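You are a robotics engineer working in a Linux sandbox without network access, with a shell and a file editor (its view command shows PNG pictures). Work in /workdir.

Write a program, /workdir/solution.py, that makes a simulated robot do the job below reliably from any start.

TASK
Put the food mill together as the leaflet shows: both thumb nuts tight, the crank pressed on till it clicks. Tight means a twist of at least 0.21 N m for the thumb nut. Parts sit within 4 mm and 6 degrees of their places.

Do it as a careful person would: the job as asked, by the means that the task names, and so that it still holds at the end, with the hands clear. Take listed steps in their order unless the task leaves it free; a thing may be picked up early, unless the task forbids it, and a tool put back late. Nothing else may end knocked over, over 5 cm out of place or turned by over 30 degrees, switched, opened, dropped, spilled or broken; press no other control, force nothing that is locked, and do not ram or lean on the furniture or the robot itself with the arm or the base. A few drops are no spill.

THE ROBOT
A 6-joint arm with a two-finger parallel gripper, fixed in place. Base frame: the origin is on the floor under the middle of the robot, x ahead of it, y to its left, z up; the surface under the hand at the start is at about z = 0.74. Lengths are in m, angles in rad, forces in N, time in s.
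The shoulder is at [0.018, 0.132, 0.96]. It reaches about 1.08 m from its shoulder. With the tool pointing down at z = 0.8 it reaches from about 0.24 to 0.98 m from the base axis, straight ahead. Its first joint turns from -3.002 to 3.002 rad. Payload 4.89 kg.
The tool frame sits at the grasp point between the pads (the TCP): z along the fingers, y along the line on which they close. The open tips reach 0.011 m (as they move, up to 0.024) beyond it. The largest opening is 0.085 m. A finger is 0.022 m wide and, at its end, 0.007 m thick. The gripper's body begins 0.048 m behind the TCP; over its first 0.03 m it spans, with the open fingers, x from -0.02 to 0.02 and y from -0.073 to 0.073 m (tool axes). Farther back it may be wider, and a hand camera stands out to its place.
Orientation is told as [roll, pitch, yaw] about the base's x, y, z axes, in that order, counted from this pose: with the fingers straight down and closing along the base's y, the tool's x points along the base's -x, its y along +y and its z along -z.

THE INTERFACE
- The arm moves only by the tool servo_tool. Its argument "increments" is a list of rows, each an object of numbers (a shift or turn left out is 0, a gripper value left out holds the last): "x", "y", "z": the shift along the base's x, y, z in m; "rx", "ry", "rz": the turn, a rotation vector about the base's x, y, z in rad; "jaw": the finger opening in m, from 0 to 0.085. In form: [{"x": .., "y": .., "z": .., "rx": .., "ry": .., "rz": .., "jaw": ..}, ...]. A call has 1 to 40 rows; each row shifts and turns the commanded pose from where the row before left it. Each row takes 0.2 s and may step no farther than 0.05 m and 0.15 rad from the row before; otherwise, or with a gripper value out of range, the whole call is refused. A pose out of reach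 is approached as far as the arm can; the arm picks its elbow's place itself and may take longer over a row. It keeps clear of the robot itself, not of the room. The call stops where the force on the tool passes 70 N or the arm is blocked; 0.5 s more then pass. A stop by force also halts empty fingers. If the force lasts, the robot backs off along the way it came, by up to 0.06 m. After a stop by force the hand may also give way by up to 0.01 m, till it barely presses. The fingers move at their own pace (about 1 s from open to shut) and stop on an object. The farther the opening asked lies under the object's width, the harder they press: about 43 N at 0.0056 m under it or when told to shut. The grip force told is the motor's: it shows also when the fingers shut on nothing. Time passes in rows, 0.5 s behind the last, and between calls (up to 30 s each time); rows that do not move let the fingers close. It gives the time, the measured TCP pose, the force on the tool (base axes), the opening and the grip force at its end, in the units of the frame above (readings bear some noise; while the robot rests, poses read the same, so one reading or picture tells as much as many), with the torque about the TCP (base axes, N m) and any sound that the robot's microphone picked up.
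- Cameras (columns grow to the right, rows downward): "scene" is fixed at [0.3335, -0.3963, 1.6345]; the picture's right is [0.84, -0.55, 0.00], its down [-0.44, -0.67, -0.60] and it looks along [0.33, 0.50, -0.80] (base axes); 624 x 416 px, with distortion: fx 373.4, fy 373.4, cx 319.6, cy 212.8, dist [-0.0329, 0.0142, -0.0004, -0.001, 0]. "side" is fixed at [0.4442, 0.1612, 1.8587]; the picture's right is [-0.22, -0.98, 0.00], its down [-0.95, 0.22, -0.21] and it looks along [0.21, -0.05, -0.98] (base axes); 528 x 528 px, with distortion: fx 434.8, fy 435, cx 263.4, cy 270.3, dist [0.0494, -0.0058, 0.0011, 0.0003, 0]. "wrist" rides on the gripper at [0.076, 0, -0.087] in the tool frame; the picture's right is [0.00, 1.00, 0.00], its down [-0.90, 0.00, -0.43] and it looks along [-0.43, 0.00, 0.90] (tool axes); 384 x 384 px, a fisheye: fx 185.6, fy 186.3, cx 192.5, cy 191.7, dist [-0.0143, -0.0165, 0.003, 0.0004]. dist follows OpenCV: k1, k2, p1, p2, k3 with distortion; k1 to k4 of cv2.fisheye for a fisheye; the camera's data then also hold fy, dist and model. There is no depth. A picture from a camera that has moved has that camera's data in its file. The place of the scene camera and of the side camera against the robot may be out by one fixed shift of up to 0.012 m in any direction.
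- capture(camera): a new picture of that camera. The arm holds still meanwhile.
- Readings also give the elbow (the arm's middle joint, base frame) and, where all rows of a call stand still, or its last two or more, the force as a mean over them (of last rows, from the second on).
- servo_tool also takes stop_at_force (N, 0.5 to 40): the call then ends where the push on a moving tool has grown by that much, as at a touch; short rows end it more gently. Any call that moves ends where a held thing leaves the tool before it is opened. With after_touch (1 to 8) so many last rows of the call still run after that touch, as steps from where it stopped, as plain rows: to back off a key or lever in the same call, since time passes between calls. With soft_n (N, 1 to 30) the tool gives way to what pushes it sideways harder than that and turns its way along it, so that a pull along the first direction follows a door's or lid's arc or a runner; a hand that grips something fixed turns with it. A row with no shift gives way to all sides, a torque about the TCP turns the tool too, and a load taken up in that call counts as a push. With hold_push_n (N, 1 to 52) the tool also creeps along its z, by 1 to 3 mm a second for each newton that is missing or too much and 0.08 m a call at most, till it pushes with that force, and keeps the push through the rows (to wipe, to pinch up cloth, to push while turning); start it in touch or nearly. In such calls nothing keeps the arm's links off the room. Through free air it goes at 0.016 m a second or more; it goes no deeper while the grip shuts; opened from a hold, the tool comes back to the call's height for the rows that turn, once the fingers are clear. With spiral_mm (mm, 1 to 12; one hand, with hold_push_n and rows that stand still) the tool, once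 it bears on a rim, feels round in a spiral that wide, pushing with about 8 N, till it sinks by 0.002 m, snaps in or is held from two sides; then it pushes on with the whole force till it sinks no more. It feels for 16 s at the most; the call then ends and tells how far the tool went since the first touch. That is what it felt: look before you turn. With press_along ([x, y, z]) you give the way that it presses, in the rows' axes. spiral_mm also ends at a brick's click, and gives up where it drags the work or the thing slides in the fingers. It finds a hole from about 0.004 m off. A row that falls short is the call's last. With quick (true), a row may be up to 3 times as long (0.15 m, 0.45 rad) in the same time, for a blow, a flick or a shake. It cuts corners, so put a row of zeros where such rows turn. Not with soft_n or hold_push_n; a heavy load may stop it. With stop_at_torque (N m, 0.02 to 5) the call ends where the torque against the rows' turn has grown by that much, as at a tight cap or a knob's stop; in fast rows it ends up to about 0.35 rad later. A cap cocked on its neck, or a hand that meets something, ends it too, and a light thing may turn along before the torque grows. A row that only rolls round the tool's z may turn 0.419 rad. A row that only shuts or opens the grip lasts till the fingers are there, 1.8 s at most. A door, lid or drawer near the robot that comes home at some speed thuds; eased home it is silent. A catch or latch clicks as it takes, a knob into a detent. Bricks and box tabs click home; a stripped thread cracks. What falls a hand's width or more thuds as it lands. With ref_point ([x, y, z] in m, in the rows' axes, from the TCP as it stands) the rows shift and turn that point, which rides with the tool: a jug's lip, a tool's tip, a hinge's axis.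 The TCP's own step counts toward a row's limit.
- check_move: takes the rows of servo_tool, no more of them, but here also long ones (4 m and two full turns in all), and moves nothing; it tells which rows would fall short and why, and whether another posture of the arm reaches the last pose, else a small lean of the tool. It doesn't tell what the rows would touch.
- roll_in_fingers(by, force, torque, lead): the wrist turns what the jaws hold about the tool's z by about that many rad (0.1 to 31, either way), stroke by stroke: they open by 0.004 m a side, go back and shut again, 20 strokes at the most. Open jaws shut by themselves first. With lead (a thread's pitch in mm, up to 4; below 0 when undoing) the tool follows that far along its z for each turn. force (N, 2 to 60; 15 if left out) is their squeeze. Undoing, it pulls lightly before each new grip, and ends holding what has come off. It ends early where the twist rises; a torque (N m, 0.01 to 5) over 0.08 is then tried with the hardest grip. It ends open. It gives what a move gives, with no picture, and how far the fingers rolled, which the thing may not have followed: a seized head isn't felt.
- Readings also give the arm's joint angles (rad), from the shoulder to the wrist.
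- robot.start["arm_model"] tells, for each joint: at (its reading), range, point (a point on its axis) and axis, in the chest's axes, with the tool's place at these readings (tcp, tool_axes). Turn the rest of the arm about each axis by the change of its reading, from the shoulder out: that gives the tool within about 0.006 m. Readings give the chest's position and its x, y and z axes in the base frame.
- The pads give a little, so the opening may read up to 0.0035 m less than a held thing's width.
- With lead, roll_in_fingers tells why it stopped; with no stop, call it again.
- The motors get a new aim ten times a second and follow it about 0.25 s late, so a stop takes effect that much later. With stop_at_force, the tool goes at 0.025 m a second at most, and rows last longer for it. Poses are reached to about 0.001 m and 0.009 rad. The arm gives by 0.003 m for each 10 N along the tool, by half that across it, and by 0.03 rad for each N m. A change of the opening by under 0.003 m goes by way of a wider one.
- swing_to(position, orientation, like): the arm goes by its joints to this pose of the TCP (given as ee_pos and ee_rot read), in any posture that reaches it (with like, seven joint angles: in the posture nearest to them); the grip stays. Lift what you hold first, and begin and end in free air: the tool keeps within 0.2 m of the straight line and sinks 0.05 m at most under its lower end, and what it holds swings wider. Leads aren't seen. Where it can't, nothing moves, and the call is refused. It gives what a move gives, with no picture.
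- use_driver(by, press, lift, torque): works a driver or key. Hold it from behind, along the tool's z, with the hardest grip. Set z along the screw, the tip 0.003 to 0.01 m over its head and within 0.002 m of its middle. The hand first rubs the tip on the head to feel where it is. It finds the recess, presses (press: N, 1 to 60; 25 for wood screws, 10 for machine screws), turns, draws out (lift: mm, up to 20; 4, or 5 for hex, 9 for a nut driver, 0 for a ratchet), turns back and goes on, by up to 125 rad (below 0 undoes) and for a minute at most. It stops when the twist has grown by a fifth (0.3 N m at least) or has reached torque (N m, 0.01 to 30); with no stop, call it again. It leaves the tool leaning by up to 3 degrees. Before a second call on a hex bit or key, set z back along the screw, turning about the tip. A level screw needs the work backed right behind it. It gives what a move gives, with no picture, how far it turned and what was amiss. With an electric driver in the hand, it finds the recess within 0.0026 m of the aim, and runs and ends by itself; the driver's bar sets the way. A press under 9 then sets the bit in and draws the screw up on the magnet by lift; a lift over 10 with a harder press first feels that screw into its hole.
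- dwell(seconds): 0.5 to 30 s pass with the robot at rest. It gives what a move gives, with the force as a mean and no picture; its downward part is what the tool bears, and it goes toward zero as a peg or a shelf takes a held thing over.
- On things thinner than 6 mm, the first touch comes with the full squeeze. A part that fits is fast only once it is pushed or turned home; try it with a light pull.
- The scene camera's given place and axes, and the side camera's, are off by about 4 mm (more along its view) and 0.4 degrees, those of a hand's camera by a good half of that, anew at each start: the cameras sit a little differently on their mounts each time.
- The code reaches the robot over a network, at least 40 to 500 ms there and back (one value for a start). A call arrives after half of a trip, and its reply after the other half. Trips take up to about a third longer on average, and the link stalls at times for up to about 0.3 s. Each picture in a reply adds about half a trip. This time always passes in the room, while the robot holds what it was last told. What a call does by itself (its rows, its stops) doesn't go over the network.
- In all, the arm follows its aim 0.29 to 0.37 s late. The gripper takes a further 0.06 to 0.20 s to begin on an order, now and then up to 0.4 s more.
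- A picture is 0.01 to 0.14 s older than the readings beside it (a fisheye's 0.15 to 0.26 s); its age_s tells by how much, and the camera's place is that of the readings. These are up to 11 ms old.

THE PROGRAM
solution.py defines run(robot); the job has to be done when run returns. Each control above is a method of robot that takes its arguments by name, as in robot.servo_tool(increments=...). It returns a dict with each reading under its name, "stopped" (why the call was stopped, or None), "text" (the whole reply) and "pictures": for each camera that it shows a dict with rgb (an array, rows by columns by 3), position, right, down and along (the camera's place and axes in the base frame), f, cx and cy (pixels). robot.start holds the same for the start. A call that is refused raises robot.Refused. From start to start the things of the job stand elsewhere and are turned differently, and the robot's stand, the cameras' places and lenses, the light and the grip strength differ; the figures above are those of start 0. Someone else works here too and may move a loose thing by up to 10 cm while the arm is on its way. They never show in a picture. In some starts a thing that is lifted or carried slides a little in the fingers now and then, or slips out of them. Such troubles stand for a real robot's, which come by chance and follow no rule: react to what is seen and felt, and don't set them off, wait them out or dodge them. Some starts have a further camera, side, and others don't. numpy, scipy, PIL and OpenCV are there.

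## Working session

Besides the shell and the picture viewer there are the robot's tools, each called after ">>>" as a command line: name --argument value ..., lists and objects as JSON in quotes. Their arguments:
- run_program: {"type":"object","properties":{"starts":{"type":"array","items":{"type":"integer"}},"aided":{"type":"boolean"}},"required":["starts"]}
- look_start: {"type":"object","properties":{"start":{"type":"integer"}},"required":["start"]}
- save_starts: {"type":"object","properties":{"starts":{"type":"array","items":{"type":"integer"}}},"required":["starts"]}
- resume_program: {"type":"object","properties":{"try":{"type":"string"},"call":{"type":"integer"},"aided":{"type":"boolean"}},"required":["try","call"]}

Start 0 reads:
time_s: 0.0
ee_pos: [0.3704, 0.239, 1.0569]
ee_rot: [0.0, 0.0, 0.0]
wrist_force: [-1.0, -0.1, 1.1]
ft_torque: [0.04, -0.01, 0.02]
grip_width: 0.0851
grasp_force: 0.0
joint angles: [0.307, -0.281, 0.0, 2.03, 1.749, 1.571, 0.307]
elbow: [-0.0532, -0.0289, 1.367]
chest position: [-0.0001, 0.0001, 0.96]
chest axes: [[1.0, 0.0, 0.0], [0.0, 1.0, 0.0], [0.0, 0.0, 1.0]]
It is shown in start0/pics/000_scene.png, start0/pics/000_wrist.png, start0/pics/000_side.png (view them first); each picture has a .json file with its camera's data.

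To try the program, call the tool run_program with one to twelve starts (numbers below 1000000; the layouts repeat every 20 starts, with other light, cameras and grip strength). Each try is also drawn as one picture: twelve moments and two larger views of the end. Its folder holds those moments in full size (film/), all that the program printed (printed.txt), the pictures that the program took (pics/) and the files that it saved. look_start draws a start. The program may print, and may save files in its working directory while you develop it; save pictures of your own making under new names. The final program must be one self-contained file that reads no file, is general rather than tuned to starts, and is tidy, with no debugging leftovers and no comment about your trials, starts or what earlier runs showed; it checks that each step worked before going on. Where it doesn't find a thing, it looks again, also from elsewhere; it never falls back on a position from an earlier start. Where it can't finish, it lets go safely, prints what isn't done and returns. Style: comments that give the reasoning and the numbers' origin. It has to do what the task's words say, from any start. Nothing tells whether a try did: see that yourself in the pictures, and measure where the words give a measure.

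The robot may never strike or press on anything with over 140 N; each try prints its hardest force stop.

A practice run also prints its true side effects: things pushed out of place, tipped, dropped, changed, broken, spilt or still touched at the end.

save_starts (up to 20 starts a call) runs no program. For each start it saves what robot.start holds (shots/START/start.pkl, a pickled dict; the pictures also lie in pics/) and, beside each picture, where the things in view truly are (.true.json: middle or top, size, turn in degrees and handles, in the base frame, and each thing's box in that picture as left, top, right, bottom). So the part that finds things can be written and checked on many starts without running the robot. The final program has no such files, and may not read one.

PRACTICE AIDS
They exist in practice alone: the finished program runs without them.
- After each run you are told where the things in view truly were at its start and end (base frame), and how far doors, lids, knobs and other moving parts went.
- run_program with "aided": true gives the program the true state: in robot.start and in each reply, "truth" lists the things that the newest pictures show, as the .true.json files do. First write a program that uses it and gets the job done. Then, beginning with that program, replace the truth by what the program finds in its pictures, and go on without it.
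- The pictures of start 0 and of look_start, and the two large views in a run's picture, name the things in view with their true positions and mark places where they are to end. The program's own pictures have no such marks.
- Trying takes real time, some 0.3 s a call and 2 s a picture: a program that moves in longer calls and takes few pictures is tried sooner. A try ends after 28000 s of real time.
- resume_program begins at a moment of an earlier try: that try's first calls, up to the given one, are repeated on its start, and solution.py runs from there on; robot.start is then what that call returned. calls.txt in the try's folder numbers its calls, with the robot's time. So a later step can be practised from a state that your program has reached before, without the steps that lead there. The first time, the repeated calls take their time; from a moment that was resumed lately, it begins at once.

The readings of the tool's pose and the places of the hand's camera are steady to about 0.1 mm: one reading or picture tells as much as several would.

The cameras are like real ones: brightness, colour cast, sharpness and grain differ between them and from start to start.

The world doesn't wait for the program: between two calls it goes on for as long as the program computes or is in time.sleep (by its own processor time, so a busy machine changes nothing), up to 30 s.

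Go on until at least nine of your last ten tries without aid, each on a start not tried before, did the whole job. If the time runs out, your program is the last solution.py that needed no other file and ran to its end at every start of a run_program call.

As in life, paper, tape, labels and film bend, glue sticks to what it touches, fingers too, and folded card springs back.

```bash
cd /workdir; ls -laR . | head -50; cat start0/pics/*.json; nproc; free -g; python3 -c "import cv2, scipy, numpy; print(cv2.__version__, scipy.__version__, numpy.__version__)"; pip list 2>/dev/null
```

```text
.:
total 16
drwxr-xr-x  4 agent agent 4096 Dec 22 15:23 .
drwxr-xr-x 22 root  root  4096 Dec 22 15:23 ..
drwxr-xr-x  2 agent agent 4096 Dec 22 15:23 pics
drwxr-xr-x  3 agent agent 4096 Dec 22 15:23 start0

./pics:
total 8
drwxr-xr-x 2 agent agent 4096 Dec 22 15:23 .
drwxr-xr-x 4 agent agent 4096 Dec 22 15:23 ..

./start0:
total 12
drwxr-xr-x 3 agent agent 4096 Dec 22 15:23 .
drwxr-xr-x 4 agent agent 4096 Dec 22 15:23 ..
drwxr-xr-x 2 agent agent 4096 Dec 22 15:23 pics

./start0/pics:
total 896
drwxr-xr-x 2 agent agent   4096 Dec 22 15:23 .
drwxr-xr-x 3 agent agent   4096 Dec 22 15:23 ..
-rw-r--r-- 1 agent agent    278 Jan  1  1970 000_scene.json
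-rw-r--r-- 1 agent agent 333611 Jan  1  1970 000_scene.png
-rw-r--r-- 1 agent agent    277 Jan  1  1970 000_side.json
-rw-r--r-- 1 agent agent 371083 Jan  1  1970 000_side.png
-rw-r--r-- 1 agent agent    270 Jan  1  1970 000_wrist.json
-rw-r--r-- 1 agent agent 188052 Jan  1  1970 000_wrist.png
{"position": [0.3335, -0.3963, 1.6345], "right": [0.8366, -0.5478, 0.0], "down": [-0.4391, -0.6707, -0.5978], "along": [0.3275, 0.5001, -0.8017], "f": 373.4, "cx": 319.6, "cy": 212.8, "fy": 373.4, "dist": [-0.0329, 0.0142, -0.0004, -0.001, 0], "model": "radial", "age_s": 0.093}{"position": [0.4442, 0.1612, 1.8587], "right": [-0.2208, -0.9753, 0.0], "down": [-0.9533, 0.2158, -0.2111], "along": [0.2059, -0.0466, -0.9775], "f": 434.8, "cx": 263.4, "cy": 270.3, "fy": 435.0, "dist": [0.0494, -0.0058, 0.0011, 0.0003, 0], "model": "radial", "age_s": 0.125}{"position": [0.2945, 0.2387, 1.143], "right": [0.0006, 1.0, -0.0009], "down": [0.9028, -0.0002, 0.4302], "along": [0.4302, -0.001, -0.9028], "f": 185.6, "cx": 192.5, "cy": 191.7, "fy": 186.3, "dist": [-0.0143, -0.0165, 0.003, 0.0004], "model": "fisheye", "age_s": 0.17}2
               total        used        free      shared  buff/cache   available
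Mem:               3           0           3           0           0           3
Swap:              0           0           0
4.12.0 1.16.1 2.3.5
```

View /workdir/start0/pics/000_scene.png

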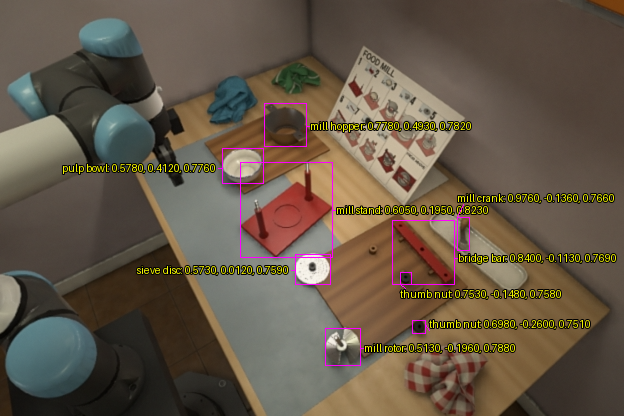

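View /workdir/start0/pics/000_wrist.png

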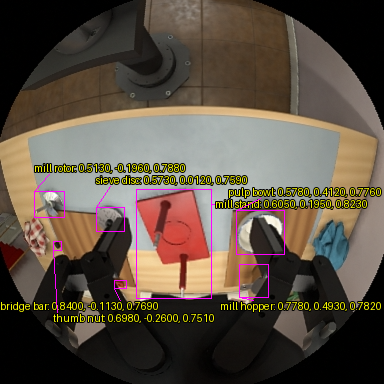

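View /workdir/start0/pics/000_side.png

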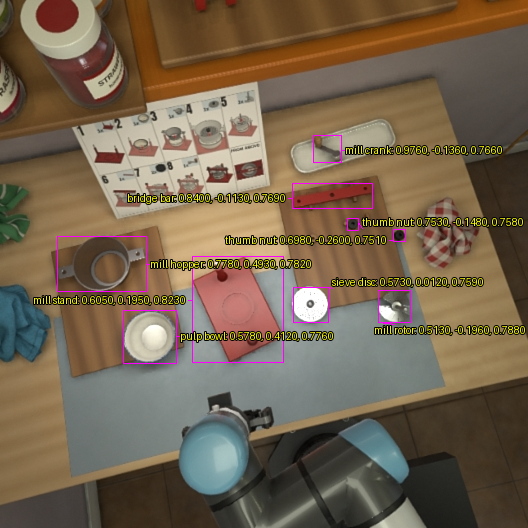

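>>> save_starts --starts '[0,1,2,3,4,5,6,7,8,9,10,11,12,13,14,15,16,17,18,19]'

```text
shots/0: start.pkl, pics/000_scene.true.json, pics/000_wrist.true.json, pics/000_side.true.json
shots/1: start.pkl, pics/000_scene.true.json, pics/000_wrist.true.json, pics/000_side.true.json
shots/2: start.pkl, pics/000_scene.true.json, pics/000_wrist.true.json, pics/000_side.true.json
shots/3: start.pkl, pics/000_scene.true.json, pics/000_wrist.true.json, pics/000_side.true.json
shots/4: start.pkl, pics/000_scene.true.json, pics/000_wrist.true.json, pics/000_side.true.json
shots/5: start.pkl, pics/000_scene.true.json, pics/000_wrist.true.json, pics/000_side.true.json
shots/6: start.pkl, pics/000_scene.true.json, pics/000_wrist.true.json, pics/000_side.true.json
shots/7: start.pkl, pics/000_scene.true.json, pics/000_wrist.true.json, pics/000_side.true.json
shots/8: start.pkl, pics/000_scene.true.json, pics/000_wrist.true.json, pics/000_side.true.json
shots/9: start.pkl, pics/000_scene.true.json, pics/000_wrist.true.json, pics/000_side.true.json
shots/10: start.pkl, pics/000_scene.true.json, pics/000_wrist.true.json, pics/000_side.true.json
shots/11: start.pkl, pics/000_scene.true.json, pics/000_wrist.true.json, pics/000_side.true.json
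shots/12: start.pkl, pics/000_scene.true.json, pics/000_wrist.true.json, pics/000_side.true.json
shots/13: start.pkl, pics/000_scene.true.json, pics/000_wrist.true.json, pics/000_side.true.json
shots/14: start.pkl, pics/000_scene.true.json, pics/000_wrist.true.json, pics/000_side.true.json
shots/15: start.pkl, pics/000_scene.true.json, pics/000_wrist.true.json, pics/000_side.true.json
shots/16: start.pkl, pics/000_scene.true.json, pics/000_wrist.true.json, pics/000_side.true.json
shots/17: start.pkl, pics/000_scene.true.json, pics/000_wrist.true.json, pics/000_side.true.json
shots/18: start.pkl, pics/000_scene.true.json, pics/000_wrist.true.json, pics/000_side.true.json
shots/19: start.pkl, pics/000_scene.true.json, pics/000_wrist.true.json, pics/000_side.true.json
```

```bash
cd /workdir; ls shots/0 shots/0/pics; cat shots/0/pics/000_scene.true.json; echo; python3 -c "
import pickle
d=pickle.load(open('shots/0/start.pkl','rb'))
for k,v in d.items():
    if k=='pictures':
        for c,p in v.items():
            print(c,{a:(b if a!='rgb' else b.shape) for a,b in p.items()})
    else: print(k,v)
"; python3 --version; python3 -c "import torch" ; python3 -c "import sklearn"; python3 -c "import numba"; which gcc g++ cc clang; python3 -c "import matplotlib"
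```

```text
shots/0:
pics
start.pkl

shots/0/pics:
000_scene.json
000_scene.png
000_scene.true.json
000_side.json
000_side.png
000_side.true.json
000_wrist.json
000_wrist.png
000_wrist.true.json
{"time_s": 0.0, "things": [{"name": "mill stand", "centre": [0.605, 0.195, 0.823], "size": [0.23, 0.15, 0.166], "yaw": 13.0, "tilt": 0, "foot_top_z": [0.74, 0.906], "box": [240, 162, 332, 257]}, {"name": "pulp bowl", "centre": [0.578, 0.412, 0.776], "size": [0.124, 0.124, 0.053], "yaw": 54.0, "tilt": 0, "foot_top_z": [0.75, 0.803], "box": [222, 148, 263, 183]}, {"name": "mill hopper", "centre": [0.778, 0.493, 0.782], "size": [0.21, 0.135, 0.065], "yaw": -88.0, "tilt": 0, "foot_top_z": [0.75, 0.815], "box": [264, 103, 306, 146]}, {"name": "sieve disc", "centre": [0.573, 0.012, 0.759], "size": [0.089, 0.089, 0.018], "yaw": -16.0, "tilt": 0, "foot_top_z": [0.75, 0.768], "box": [295, 254, 330, 284]}, {"name": "mill rotor", "centre": [0.513, -0.196, 0.788], "size": [0.082, 0.081, 0.099], "yaw": -105.0, "tilt": 13, "foot_top_z": [0.731, 0.846], "box": [325, 328, 360, 365]}, {"name": "bridge bar", "centre": [0.84, -0.113, 0.769], "size": [0.21, 0.028, 0.01], "yaw": -91.0, "tilt": 0, "foot_top_z": [0.764, 0.774], "box": [392, 220, 454, 284]}, {"name": "thumb nut", "centre": [0.698, -0.26, 0.751], "size": [0.028, 0.028, 0.017], "yaw": 34.0, "tilt": 16, "foot_top_z": [0.737, 0.764], "box": [412, 320, 425, 333]}, {"name": "thumb nut", "centre": [0.753, -0.148, 0.758], "size": [0.028, 0.028, 0.017], "yaw": -143.0, "tilt": 0, "foot_top_z": [0.75, 0.767], "box": [400, 272, 411, 284]}, {"name": "mill crank", "centre": [0.976, -0.136, 0.766], "size": [0.081, 0.024, 0.056], "yaw": 42.0, "tilt": 16, "foot_top_z": [0.728, 0.804], "box": [457, 217, 469, 250]}]}
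stopped None
text time_s: 0.0
ee_pos: [0.3704, 0.239, 1.0569]
ee_rot: [0.0, 0.0, 0.0]
wrist_force: [-1.0, -0.1, 1.1]
ft_torque: [0.04, -0.01, 0.02]
grip_width: 0.0851
grasp_force: 0.0
joint angles: [0.307, -0.281, 0.0, 2.03, 1.749, 1.571, 0.307]
elbow: [-0.0532, -0.0289, 1.367]
chest position: [-0.0001, 0.0001, 0.96]
chest axes: [[1.0, 0.0, 0.0], [0.0, 1.0, 0.0], [0.0, 0.0, 1.0]]
time_s 0.0
ee_pos [0.3704, 0.239, 1.0569]
ee_rot [0.0, 0.0, 0.0]
wrist_force [-1.0, -0.1, 1.1]
ft_torque [0.04, -0.01, 0.02]
grip_width 0.0851
grasp_force 0.0
joint angles [0.307, -0.281, 0.0, 2.03, 1.749, 1.571, 0.307]
elbow [-0.0532, -0.0289, 1.367]
chest position [-0.0001, 0.0001, 0.96]
chest axes [[1.0, 0.0, 0.0], [0.0, 1.0, 0.0], [0.0, 0.0, 1.0]]
scene {'position': array([ 0.3335, -0.3963,  1.6345]), 'right': array([ 0.8366, -0.5478,  0.    ]), 'down': array([-0.4391, -0.6707, -0.5978]), 'along': array([ 0.3275,  0.5001, -0.8017]), 'f': 373.4, 'cx': 319.6, 'cy': 212.8, 'fy': 373.4, 'dist': array([-0.0329,  0.0142, -0.0004, -0.001 ,  0.    ]), 'model': 'radial', 'age_s': 0.093, 'rgb': (416, 624, 3)}
wrist {'position': array([0.2945, 0.2387, 1.143 ]), 'right': array([ 6.e-04,  1.e+00, -9.e-04]), 'down': array([ 9.028e-01, -2.000e-04,  4.302e-01]), 'along': array([ 0.4302, -0.001 , -0.9028]), 'f': 185.6, 'cx': 192.5, 'cy': 191.7, 'fy': 186.3, 'dist': array([-0.0143, -0.0165,  0.003 ,  0.0004]), 'model': 'fisheye', 'age_s': 0.17, 'rgb': (384, 384, 3)}
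side {'position': array([0.4442, 0.1612, 1.8587]), 'right': array([-0.2208, -0.9753,  0.    ]), 'down': array([-0.9533,  0.2158, -0.2111]), 'along': array([ 0.2059, -0.0466, -0.9775]), 'f': 434.8, 'cx': 263.4, 'cy': 270.3, 'fy': 435.0, 'dist': array([ 0.0494, -0.0058,  0.0011,  0.0003,  0.    ]), 'model': 'radial', 'age_s': 0.125, 'rgb': (528, 528, 3)}
arm_model {'at': [0.30665, -0.28065, 0.0, 2.02964, 1.74882, 1.5708, 0.30665], 'range': [[-2.96706, 2.96706], [-1.65806, 1.95477], [0.0, 0.0], [0.03491, 2.86234], [-1.15192, 4.76475], [-2.96706, 2.96706], [-3.05433, 3.05433]], 'point': [[0.06, 0.0, 0.0], [0.0183, 0.1316, 0.0], [0.0183, 0.1316, 0.0], [-0.0544, -0.0289, 0.4084], [0.3134, 0.0876, 0.3389], [0.2751, 0.2087, 0.3389], [0.3704, 0.2389, 0.2389]], 'axis': [[0.0, 0.0, 1.0], [-0.3019, 0.9533, 0.0], [0.0, 0.0, 0.0], [-0.3019, 0.9533, 0.0], [0.3019, -0.9533, 0.0], [-0.9533, -0.3019, 0.0], [0.0, 0.0, -1.0]], 'slides': [False, False, False, False, False, False, False], 'tcp': [0.3704, 0.2389, 0.0969], 'tool_axes': [[-1.0, 0.0, 0.0], [0.0, 1.0, 0.0], [0.0, 0.0, -1.0]]}
Python 3.13.15Traceback (most recent call last):
  File "<string>", line 1, in <module>
    import torch
ModuleNotFoundError: No module named 'torch'
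Traceback (most recent call last):
  File "<string>", line 1, in <module>
    import sklearn
ModuleNotFoundError: No module named 'sklearn'
Traceback (most recent call last):
  File "<string>", line 1, in <module>
    import numba
ModuleNotFoundError: No module named 'numba'
which: no gcc in (/usr/local/sbin:/usr/local/bin:/usr/sbin:/usr/bin:/sbin:/bin)
which: no g++ in (/usr/local/sbin:/usr/local/bin:/usr/sbin:/usr/bin:/sbin:/bin)
which: no cc in (/usr/local/sbin:/usr/local/bin:/usr/sbin:/usr/bin:/sbin:/bin)
which: no clang in (/usr/local/sbin:/usr/local/bin:/usr/sbin:/usr/bin:/sbin:/bin)
Traceback (most recent call last):
  File "<string>", line 1, in <module>
    import matplotlib
ModuleNotFoundError: No module named 'matplotlib'
```

```bash
cd /workdir; mkdir -p v; python3 -c "
import cv2,numpy as np
for k in range(0,20,4):
    ims=[cv2.imread(f'shots/{i}/pics/000_scene.png') for i in range(k,k+4)]
    print([i.shape for i in ims])
    ims=[cv2.resize(i,(936,624),interpolation=cv2.INTER_CUBIC) for i in ims]
    cv2.imwrite(f'v/scene{k}.png',np.vstack([np.hstack(ims[:2]),np.hstack(ims[2:])]))
"
```

```text
[(416, 624, 3), (416, 624, 3), (416, 624, 3), (416, 624, 3)]
[(416, 624, 3), (416, 624, 3), (416, 624, 3), (416, 624, 3)]
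[(416, 624, 3), (416, 624, 3), (416, 624, 3), (416, 624, 3)]
[(416, 624, 3), (416, 624, 3), (416, 624, 3), (416, 624, 3)]
[(416, 624, 3), (416, 624, 3), (416, 624, 3), (416, 624, 3)]
```

View /workdir/v/scene0.png

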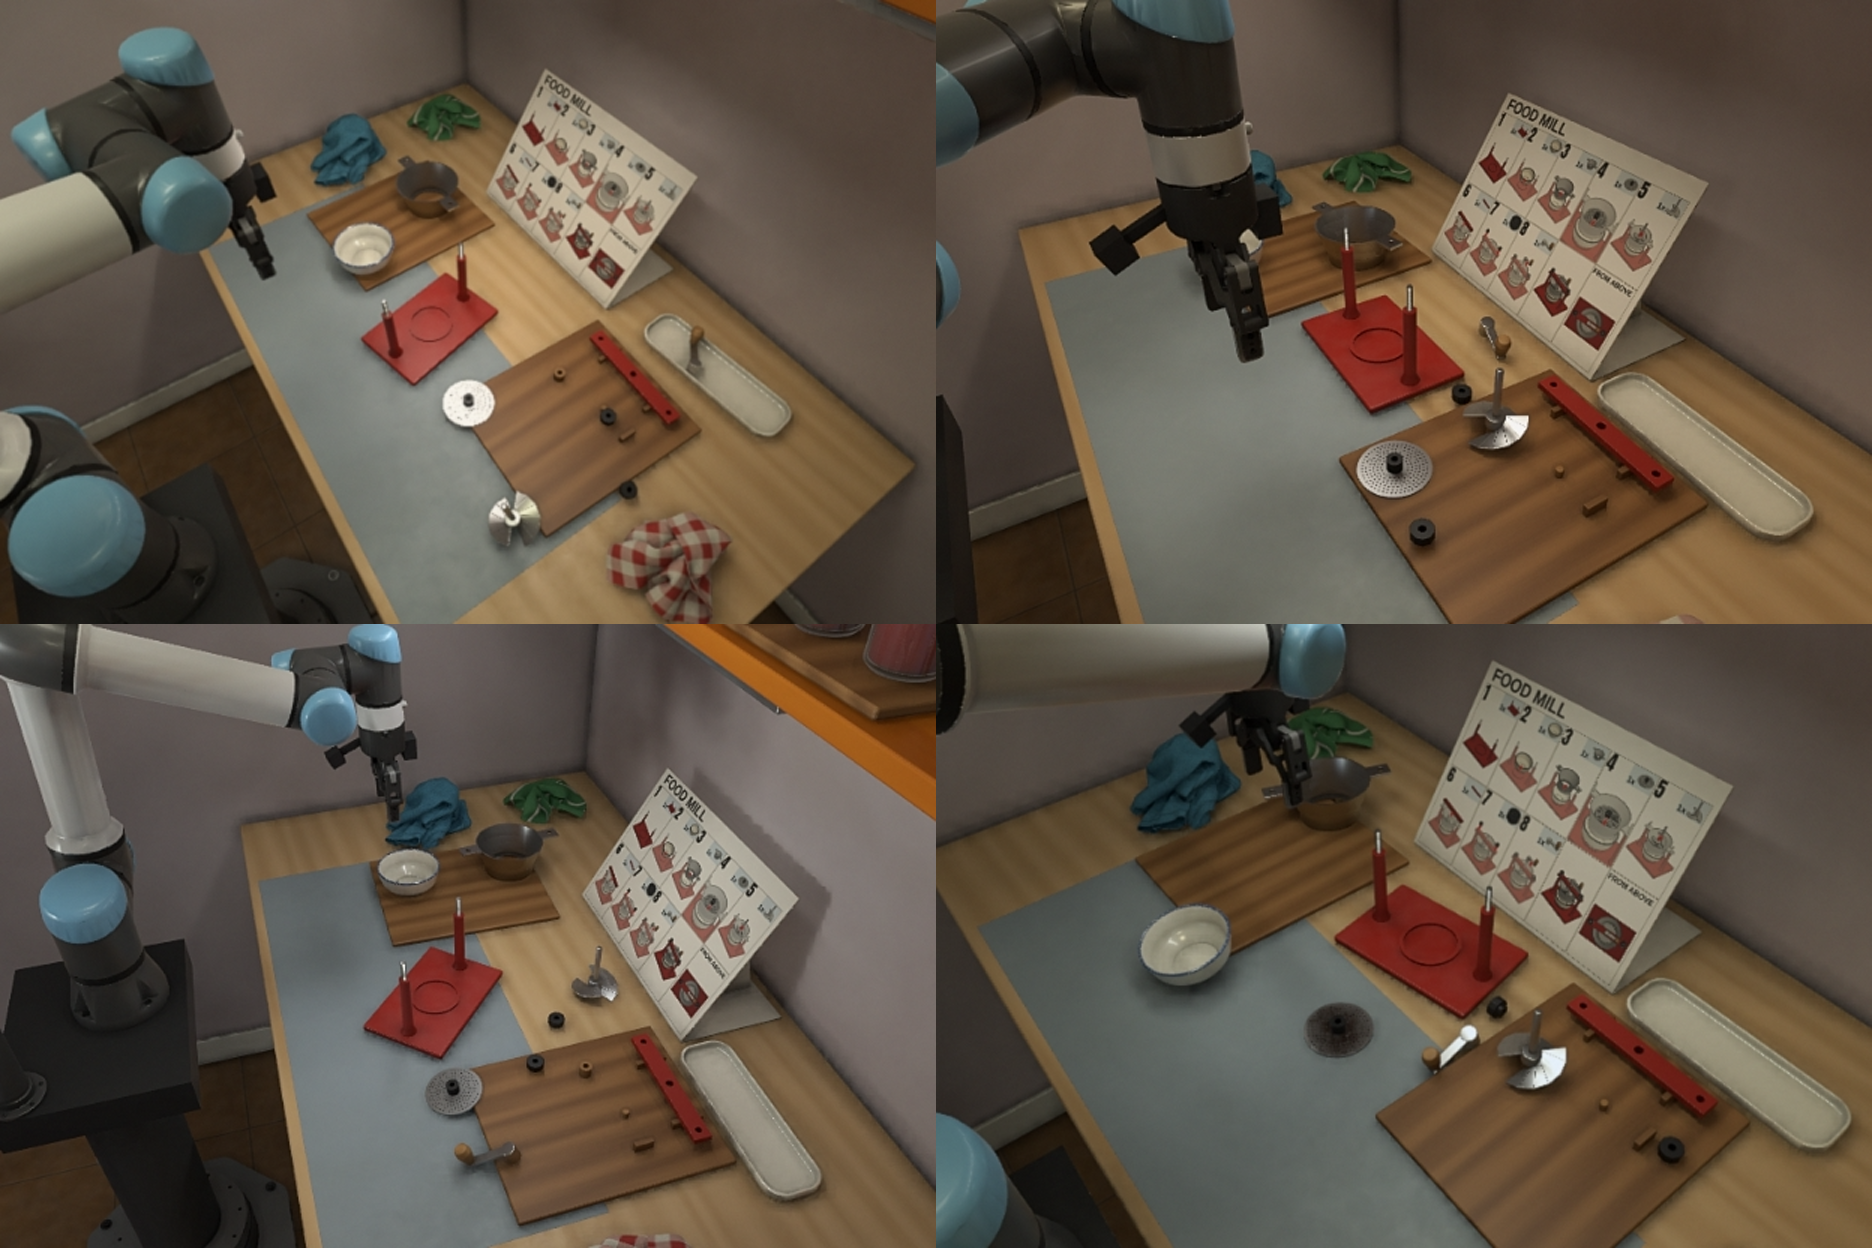

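View /workdir/v/scene4.png

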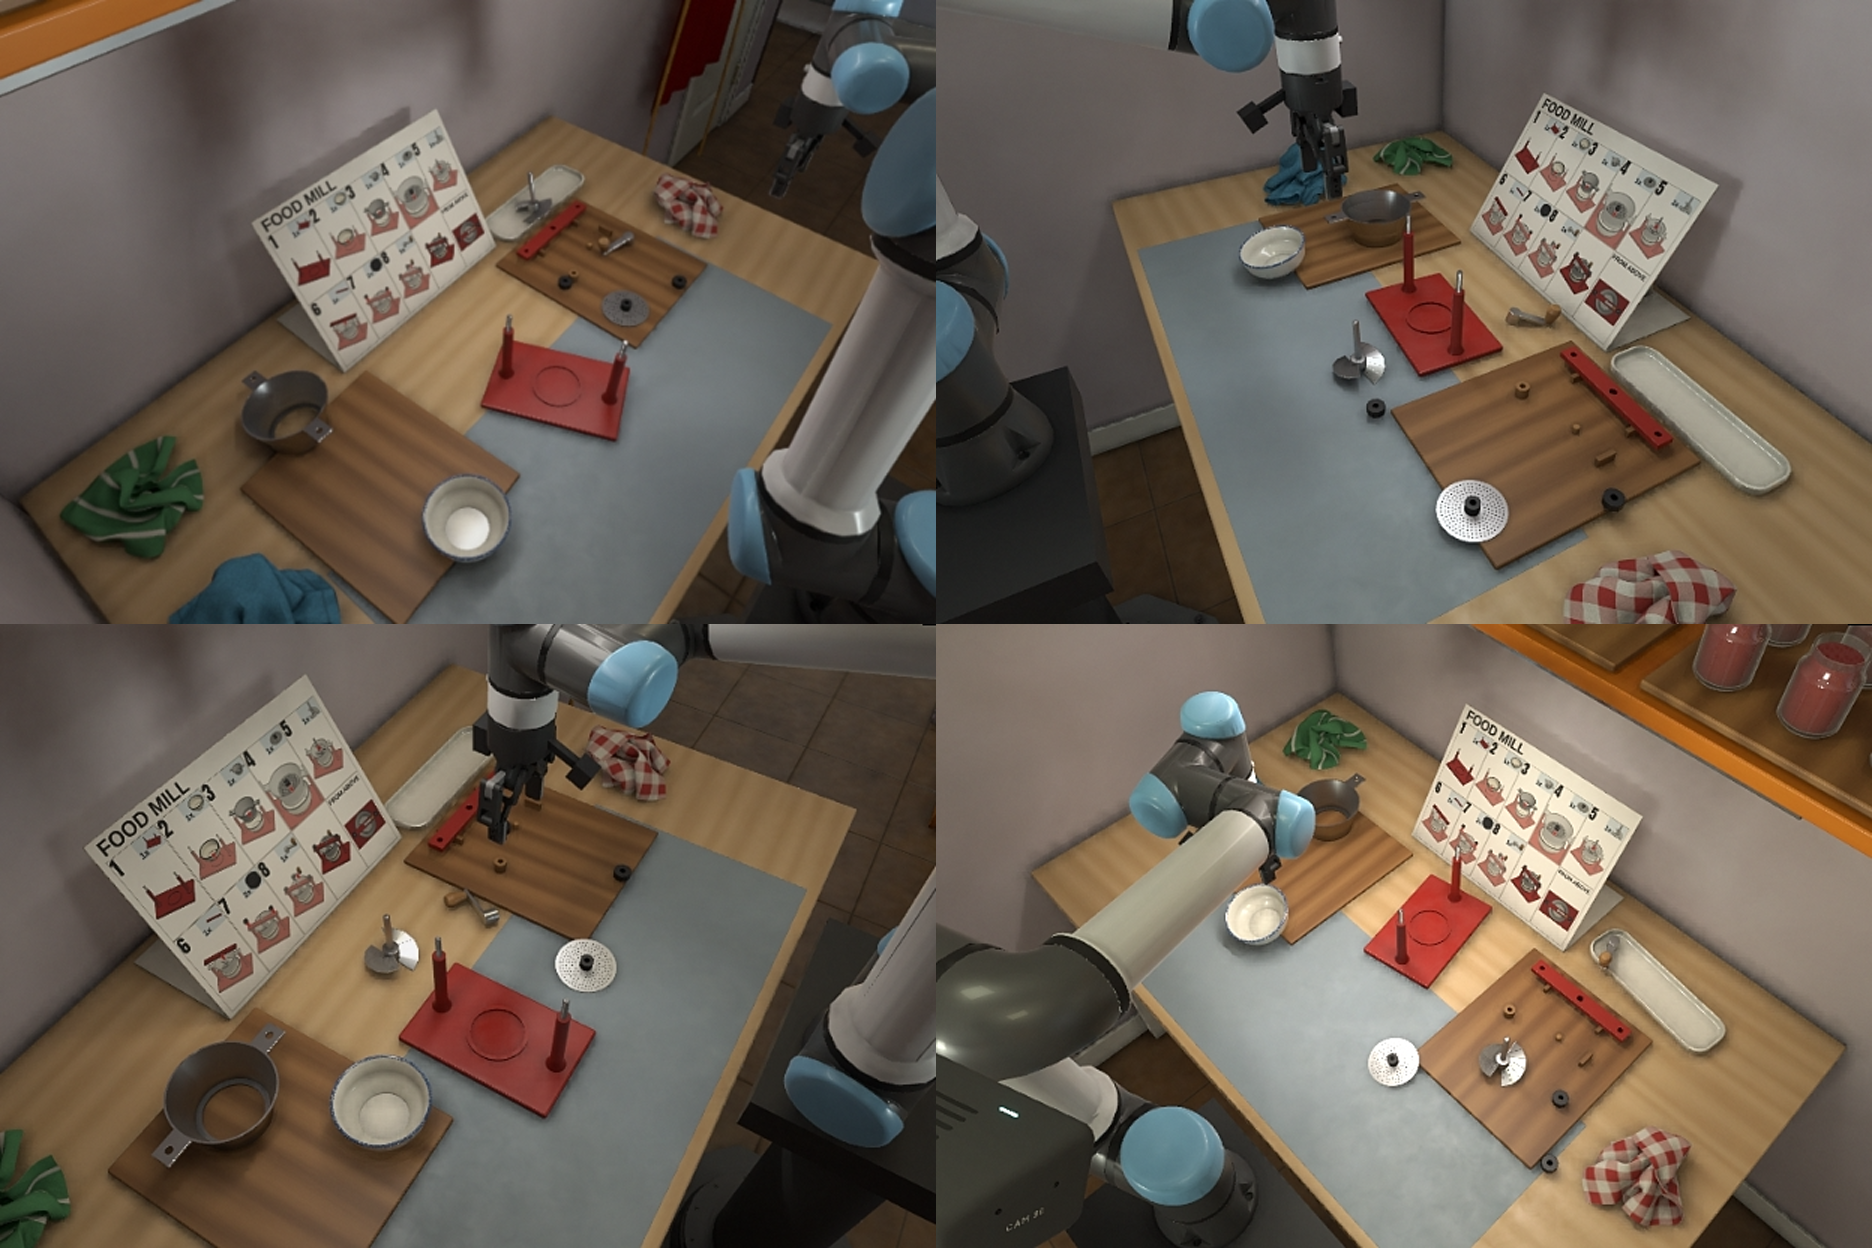

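```bash
cd /workdir; python3 -c "
import json,pickle,collections
R=collections.defaultdict(list)
for s in range(20):
    seen={}
    for c in ['scene','side','wrist']:
        for t in json.load(open(f'shots/{s}/pics/000_{c}.true.json'))['things']:
            seen[(t['name'],tuple(t['centre']))]=t
    for (n,_),t in seen.items(): R[n].append((s,t))
for n,l in R.items():
    print(n)
    for s,t in l: print(' ',s,*t['centre'],'|',*t['size'],'|',int(t['yaw']),t['tilt'],[k for k in t if k not in ('name','centre','size','yaw','tilt','foot_top_z','box')] or '')
"
```

```text
mill stand
  0 0.605 0.195 0.823 | 0.23 0.15 0.166 | 13 0 
  1 0.705 -0.005 0.823 | 0.23 0.15 0.166 | -90 0 
  2 0.565 -0.102 0.823 | 0.23 0.15 0.166 | 46 0 
  3 0.684 0.152 0.823 | 0.23 0.15 0.166 | 101 0 
  4 0.571 -0.058 0.823 | 0.23 0.15 0.166 | -157 0 
  5 0.711 0.032 0.823 | 0.23 0.15 0.166 | -93 0 
  6 0.492 0.184 0.823 | 0.23 0.15 0.166 | -180 0 
  7 0.676 0.151 0.823 | 0.23 0.15 0.166 | 11 0 
  8 0.654 -0.008 0.823 | 0.23 0.15 0.166 | -8 0 
  9 0.632 0.141 0.823 | 0.23 0.15 0.166 | 94 0 
  10 0.658 -0.021 0.823 | 0.23 0.15 0.166 | 161 0 
  11 0.647 0.079 0.823 | 0.23 0.15 0.166 | 158 0 
  12 0.651 0.122 0.823 | 0.23 0.15 0.166 | -151 0 
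  13 0.705 0.027 0.823 | 0.23 0.15 0.166 | 156 0 
  14 0.655 0.195 0.823 | 0.23 0.15 0.166 | -90 0 
  15 0.659 0.116 0.823 | 0.23 0.15 0.166 | -173 0 
  16 0.645 0.112 0.823 | 0.23 0.15 0.166 | -2 0 
  17 0.36 0.54 0.823 | 0.23 0.15 0.166 | 46 0 
  18 0.471 0.083 0.823 | 0.23 0.15 0.166 | -22 0 
  19 0.546 0.116 0.823 | 0.23 0.15 0.166 | 8 0 
pulp bowl
  0 0.578 0.412 0.776 | 0.124 0.124 0.053 | 54 0 
  1 0.588 0.315 0.776 | 0.124 0.124 0.053 | 74 0 
  2 0.598 0.226 0.776 | 0.124 0.124 0.053 | 38 0 
  3 0.414 0.332 0.771 | 0.124 0.124 0.053 | 145 9 
  4 0.524 0.23 0.776 | 0.124 0.124 0.053 | -116 0 
  5 0.531 0.304 0.772 | 0.124 0.124 0.053 | -106 10 
  6 0.552 0.365 0.776 | 0.124 0.124 0.053 | 72 0 
  7 0.448 0.382 0.774 | 0.124 0.124 0.053 | -106 14 
  8 0.578 0.214 0.776 | 0.124 0.124 0.053 | -43 0 
  9 0.522 0.42 0.773 | 0.124 0.124 0.053 | 157 12 
  10 0.455 0.32 0.775 | 0.124 0.124 0.053 | -153 16 
  11 0.531 0.358 0.776 | 0.124 0.124 0.053 | 47 0 
  12 0.425 0.274 0.771 | 0.124 0.124 0.053 | 94 9 
  13 0.538 0.355 0.776 | 0.124 0.124 0.053 | 2 0 
  14 0.528 0.431 0.776 | 0.124 0.124 0.053 | 7 0 
  15 0.431 0.177 0.766 | 0.124 0.124 0.053 | -161 0 
  16 0.5 0.352 0.776 | 0.124 0.124 0.053 | 154 0 
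  17 0.05 0.694 0.776 | 0.124 0.124 0.053 | -8 0 
  18 0.434 0.335 0.772 | 0.124 0.124 0.053 | 113 10 
  19 0.484 0.344 0.776 | 0.124 0.124 0.053 | -5 0 
mill hopper
  0 0.778 0.493 0.782 | 0.21 0.135 0.065 | -88 0 
  1 0.795 0.245 0.782 | 0.21 0.135 0.065 | 103 0 
  2 0.811 0.232 0.782 | 0.21 0.135 0.065 | 4 0 
  3 0.755 0.497 0.782 | 0.21 0.135 0.065 | 161 0 
  4 0.851 0.28 0.781 | 0.21 0.135 0.065 | 180 10 
  5 0.746 0.32 0.782 | 0.21 0.135 0.065 | 1 0 
  6 0.72 0.461 0.782 | 0.21 0.135 0.065 | -89 0 
  7 0.717 0.497 0.782 | 0.21 0.135 0.065 | 5 0 
  8 0.802 0.338 0.782 | 0.21 0.135 0.065 | -4 0 
  9 0.752 0.483 0.782 | 0.21 0.135 0.065 | -135 0 
  10 0.792 0.31 0.782 | 0.21 0.135 0.065 | 179 0 
  11 0.785 0.43 0.782 | 0.21 0.135 0.065 | -173 0 
  12 0.705 0.4 0.782 | 0.21 0.135 0.065 | -90 0 
  13 0.719 0.377 0.782 | 0.21 0.135 0.065 | 80 0 
  14 0.762 0.472 0.782 | 0.21 0.135 0.065 | -95 0 
  15 0.578 0.37 0.782 | 0.21 0.135 0.065 | 96 0 
  16 0.741 0.51 0.782 | 0.21 0.135 0.065 | 27 0 
  17 0.22 0.84 0.782 | 0.21 0.135 0.065 | -48 0 
  18 0.756 0.38 0.782 | 0.21 0.135 0.065 | 95 0 
  19 0.692 0.407 0.782 | 0.21 0.135 0.065 | -90 0 
sieve disc
  0 0.573 0.012 0.759 | 0.089 0.089 0.018 | -16 0 
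  1 0.609 -0.223 0.759 | 0.089 0.089 0.018 | -12 0 
  2 0.538 -0.306 0.756 | 0.089 0.089 0.018 | -93 9 
  3 0.503 0.116 0.749 | 0.089 0.089 0.018 | -155 0 
  4 0.575 -0.285 0.759 | 0.089 0.089 0.018 | 180 0 
  5 0.575 -0.322 0.759 | 0.089 0.089 0.018 | -53 0 
  6 0.441 0.014 0.754 | 0.089 0.089 0.018 | 161 7 
  7 0.431 -0.008 0.755 | 0.089 0.089 0.018 | 174 8 
  8 0.529 -0.178 0.755 | 0.089 0.089 0.018 | -3 8 
  9 0.596 -0.101 0.759 | 0.089 0.089 0.018 | 74 0 
  10 0.445 -0.373 0.757 | 0.089 0.089 0.018 | -131 10 
  11 0.493 -0.115 0.756 | 0.089 0.089 0.018 | 30 9 
  12 0.446 0.018 0.749 | 0.089 0.089 0.018 | 77 0 
  13 0.52 -0.173 0.759 | 0.089 0.089 0.018 | -8 0 
  14 0.486 0.112 0.749 | 0.089 0.089 0.018 | 110 0 
  15 0.429 -0.124 0.755 | 0.089 0.089 0.018 | 98 8 
  16 0.467 -0.238 0.759 | 0.089 0.089 0.018 | -179 0 
  17 0.512 0.168 0.756 | 0.089 0.089 0.018 | 20 9 
  18 0.64 -0.11 0.757 | 0.089 0.089 0.018 | -32 11 
  19 0.462 -0.088 0.759 | 0.089 0.089 0.018 | 171 0 
mill rotor
  0 0.513 -0.196 0.788 | 0.082 0.081 0.099 | -105 13 
  1 0.745 -0.235 0.804 | 0.082 0.081 0.099 | 180 0 
  2 0.839 -0.155 0.789 | 0.082 0.081 0.099 | 114 0 
  3 0.644 -0.084 0.804 | 0.082 0.081 0.099 | 180 0 
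  4 0.888 -0.403 0.792 | 0.082 0.081 0.099 | 86 13 
  5 0.557 -0.016 0.789 | 0.082 0.081 0.099 | 100 0 
  6 0.695 0.147 0.789 | 0.082 0.081 0.099 | -6 0 
  7 0.561 -0.144 0.799 | 0.082 0.081 0.099 | 40 0 
  8 0.735 -0.187 0.798 | 0.082 0.081 0.099 | 162 13 
  9 0.57 -0.228 0.799 | 0.082 0.081 0.099 | 92 0 
  10 0.64 -0.248 0.804 | 0.082 0.081 0.099 | -179 0 
  11 0.691 -0.384 0.799 | 0.082 0.081 0.099 | -132 0 
  12 0.473 -0.139 0.799 | 0.082 0.081 0.099 | -151 0 
  13 0.5 0.075 0.789 | 0.082 0.081 0.099 | -158 0 
  14 0.803 0.124 0.789 | 0.082 0.081 0.099 | -64 0 
  15 0.645 -0.135 0.804 | 0.082 0.081 0.099 | -180 0 
  16 0.528 -0.094 0.799 | 0.082 0.081 0.099 | 18 0 
  17 0.475 0.313 0.799 | 0.082 0.081 0.099 | 41 0 
  18 0.495 -0.292 0.799 | 0.082 0.081 0.099 | -94 0 
  19 0.645 -0.117 0.799 | 0.082 0.081 0.099 | -70 0 
bridge bar
  0 0.84 -0.113 0.769 | 0.21 0.028 0.01 | -91 0 
  1 0.85 -0.31 0.769 | 0.21 0.028 0.01 | -90 0 
  2 0.85 -0.41 0.769 | 0.21 0.028 0.01 | -90 0 
  3 0.749 -0.159 0.769 | 0.21 0.028 0.01 | -90 0 
  4 0.8 -0.36 0.769 | 0.21 0.028 0.01 | -90 0 
  5 0.85 -0.26 0.769 | 0.21 0.028 0.01 | -90 0 
  6 0.75 -0.16 0.769 | 0.21 0.028 0.01 | -90 0 
  7 0.75 -0.16 0.769 | 0.21 0.028 0.01 | -90 0 
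  8 0.846 -0.305 0.769 | 0.21 0.028 0.01 | -89 0 
  9 0.85 -0.16 0.769 | 0.21 0.028 0.01 | -90 0 
  10 0.746 -0.32 0.769 | 0.21 0.028 0.01 | -89 0 
  11 0.8 -0.26 0.769 | 0.21 0.028 0.01 | -90 0 
  12 0.725 -0.223 0.769 | 0.21 0.028 0.01 | -89 0 
  13 0.8 -0.26 0.769 | 0.21 0.028 0.01 | -90 0 
  14 0.8 -0.11 0.769 | 0.21 0.028 0.01 | -90 0 
  15 0.75 -0.21 0.769 | 0.21 0.028 0.01 | -90 0 
  16 0.75 -0.16 0.769 | 0.21 0.028 0.01 | -90 0 
  17 0.668 0.449 0.769 | 0.21 0.028 0.01 | -45 0 
  18 0.75 -0.26 0.769 | 0.21 0.028 0.01 | -90 0 
  19 0.736 -0.137 0.769 | 0.21 0.028 0.01 | -86 0 
thumb nut
  0 0.698 -0.26 0.751 | 0.028 0.028 0.017 | 34 16 
  0 0.753 -0.148 0.758 | 0.028 0.028 0.017 | -143 0 
  1 0.751 -0.153 0.748 | 0.028 0.028 0.017 | -51 0 
  1 0.586 -0.324 0.758 | 0.028 0.028 0.017 | 115 0 
  2 0.744 -0.214 0.748 | 0.028 0.028 0.017 | 141 0 
  2 0.674 -0.301 0.758 | 0.028 0.028 0.017 | -92 0 
  3 0.677 0.007 0.753 | 0.028 0.028 0.017 | -175 90 
  3 0.678 -0.267 0.758 | 0.028 0.028 0.017 | 24 0 
  4 0.696 -0.258 0.758 | 0.028 0.028 0.017 | -112 0 
  4 0.527 -0.403 0.758 | 0.028 0.028 0.017 | 2 0 
  5 0.734 -0.397 0.758 | 0.028 0.028 0.017 | -50 0 
  5 0.542 -0.111 0.748 | 0.028 0.028 0.017 | -112 0 
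  6 0.47 -0.17 0.758 | 0.028 0.028 0.017 | 127 0 
  6 0.684 -0.159 0.758 | 0.028 0.028 0.017 | -152 0 
  7 0.581 -0.257 0.758 | 0.028 0.028 0.017 | 90 0 
  7 0.487 -0.315 0.748 | 0.028 0.028 0.017 | -29 0 
  8 0.938 -0.311 0.755 | 0.028 0.028 0.017 | 59 22 
  8 0.566 -0.305 0.758 | 0.028 0.028 0.017 | -163 0 
  9 0.716 -0.025 0.758 | 0.028 0.028 0.017 | 158 0 
  9 0.782 -0.064 0.758 | 0.028 0.028 0.017 | 146 0 
  10 0.475 -0.13 0.748 | 0.028 0.028 0.017 | 30 0 
  10 0.673 -0.445 0.758 | 0.028 0.028 0.017 | 39 0 
  11 0.663 -0.109 0.75 | 0.028 0.028 0.017 | 154 16 
  11 0.735 -0.177 0.758 | 0.028 0.028 0.017 | 123 0 
  12 0.764 -0.033 0.748 | 0.028 0.028 0.017 | -30 0 
  12 0.415 -0.289 0.748 | 0.028 0.028 0.017 | -22 0 
  13 0.905 -0.271 0.756 | 0.028 0.028 0.017 | 147 47 
  13 0.649 -0.417 0.748 | 0.028 0.028 0.017 | -104 0 
  14 0.745 -0.066 0.758 | 0.028 0.028 0.017 | 41 0 
  14 0.519 -0.266 0.748 | 0.028 0.028 0.017 | -107 0 
  15 0.498 -0.258 0.758 | 0.028 0.028 0.017 | -126 0 
  15 0.482 -0.371 0.748 | 0.028 0.028 0.017 | -30 0 
  16 0.592 -0.249 0.758 | 0.028 0.028 0.017 | 17 0 
  16 0.669 -0.32 0.748 | 0.028 0.028 0.017 | 102 0 
  17 0.587 0.593 0.753 | 0.028 0.028 0.017 | 7 90 
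  17 0.559 0.381 0.758 | 0.028 0.028 0.017 | 37 0 
  18 0.647 -0.354 0.758 | 0.028 0.028 0.017 | -15 0 
  18 0.554 -0.433 0.748 | 0.028 0.028 0.017 | -169 0 
  19 0.759 0.016 0.751 | 0.028 0.028 0.017 | -176 15 
  19 0.483 -0.316 0.748 | 0.028 0.028 0.017 | 39 0 
mill crank
  0 0.976 -0.136 0.766 | 0.081 0.024 0.056 | 42 16 
  1 0.857 -0.08 0.762 | 0.081 0.024 0.056 | -105 16 
  2 0.55 -0.442 0.767 | 0.081 0.024 0.056 | 165 26 
  3 0.584 -0.008 0.762 | 0.081 0.024 0.056 | -177 16 
  4 0.678 -0.411 0.772 | 0.081 0.024 0.056 | 69 16 
  5 0.864 -0.049 0.762 | 0.081 0.024 0.056 | -34 16 
  6 0.642 0.011 0.752 | 0.081 0.024 0.056 | -30 82 
  7 0.872 -0.132 0.77 | 0.081 0.024 0.056 | -161 6 
  8 0.861 -0.029 0.762 | 0.081 0.024 0.056 | 143 16 
  9 0.813 0.155 0.762 | 0.081 0.024 0.056 | 58 16 
  10 0.799 -0.375 0.763 | 0.081 0.024 0.056 | -106 79 
  11 0.493 -0.282 0.767 | 0.081 0.024 0.056 | -161 26 
  12 0.628 -0.289 0.778 | 0.081 0.024 0.056 | -46 0 
  13 0.504 -0.278 0.767 | 0.081 0.024 0.056 | 178 26 
  14 0.535 -0.071 0.772 | 0.081 0.024 0.056 | 93 16 
  15 0.544 -0.069 0.766 | 0.081 0.024 0.056 | -94 6 
  16 0.659 -0.13 0.772 | 0.081 0.024 0.056 | 9 16 
  17 0.634 0.348 0.772 | 0.081 0.024 0.056 | -165 16 
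  18 0.856 -0.28 0.766 | 0.081 0.024 0.056 | -90 16 
  19 0.627 -0.273 0.772 | 0.081 0.024 0.056 | 164 16 
mill parts board
  1 0.725 -0.31 0.754 | 0.28 0.33 0.028 | -90 0 
  4 0.675 -0.36 0.754 | 0.28 0.33 0.028 | -90 0 
  6 0.625 -0.16 0.754 | 0.28 0.33 0.028 | -90 0 
  9 0.725 -0.16 0.754 | 0.28 0.33 0.028 | -90 0 
  10 0.621 -0.323 0.754 | 0.28 0.33 0.028 | -89 0 
  14 0.675 -0.11 0.754 | 0.28 0.33 0.028 | -90 0 
  16 0.625 -0.16 0.754 | 0.28 0.33 0.028 | -90 0 
  17 0.58 0.36 0.754 | 0.28 0.33 0.028 | -45 0 
  18 0.625 -0.26 0.754 | 0.28 0.33 0.028 | -90 0 
  19 0.612 -0.146 0.754 | 0.28 0.33 0.028 | -86 0 
bowl board
  2 0.695 0.195 0.745 | 0.28 0.33 0.01 | -92 0 
  3 0.615 0.457 0.745 | 0.28 0.33 0.01 | -90 0 
  5 0.719 0.36 0.745 | 0.28 0.33 0.01 | -89 0 
  7 0.624 0.451 0.745 | 0.28 0.33 0.01 | -90 0 
  11 0.664 0.356 0.745 | 0.28 0.33 0.01 | -88 0 
  12 0.625 0.4 0.745 | 0.28 0.33 0.01 | -90 0 
  15 0.614 0.4 0.745 | 0.28 0.33 0.01 | -86 0 
blue t-shirtTraceback (most recent call last):
  File "<string>", line 12, in <module>
    for s,t in l: print(' ',s,*t['centre'],'|',*t['size'],'|',int(t['yaw']),t['tilt'],[k for k in t if k not in ('name','centre','size','yaw','tilt','foot_top_z','box')] or '')
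                                                ~^^^^^^^^
KeyError: 'size'
```

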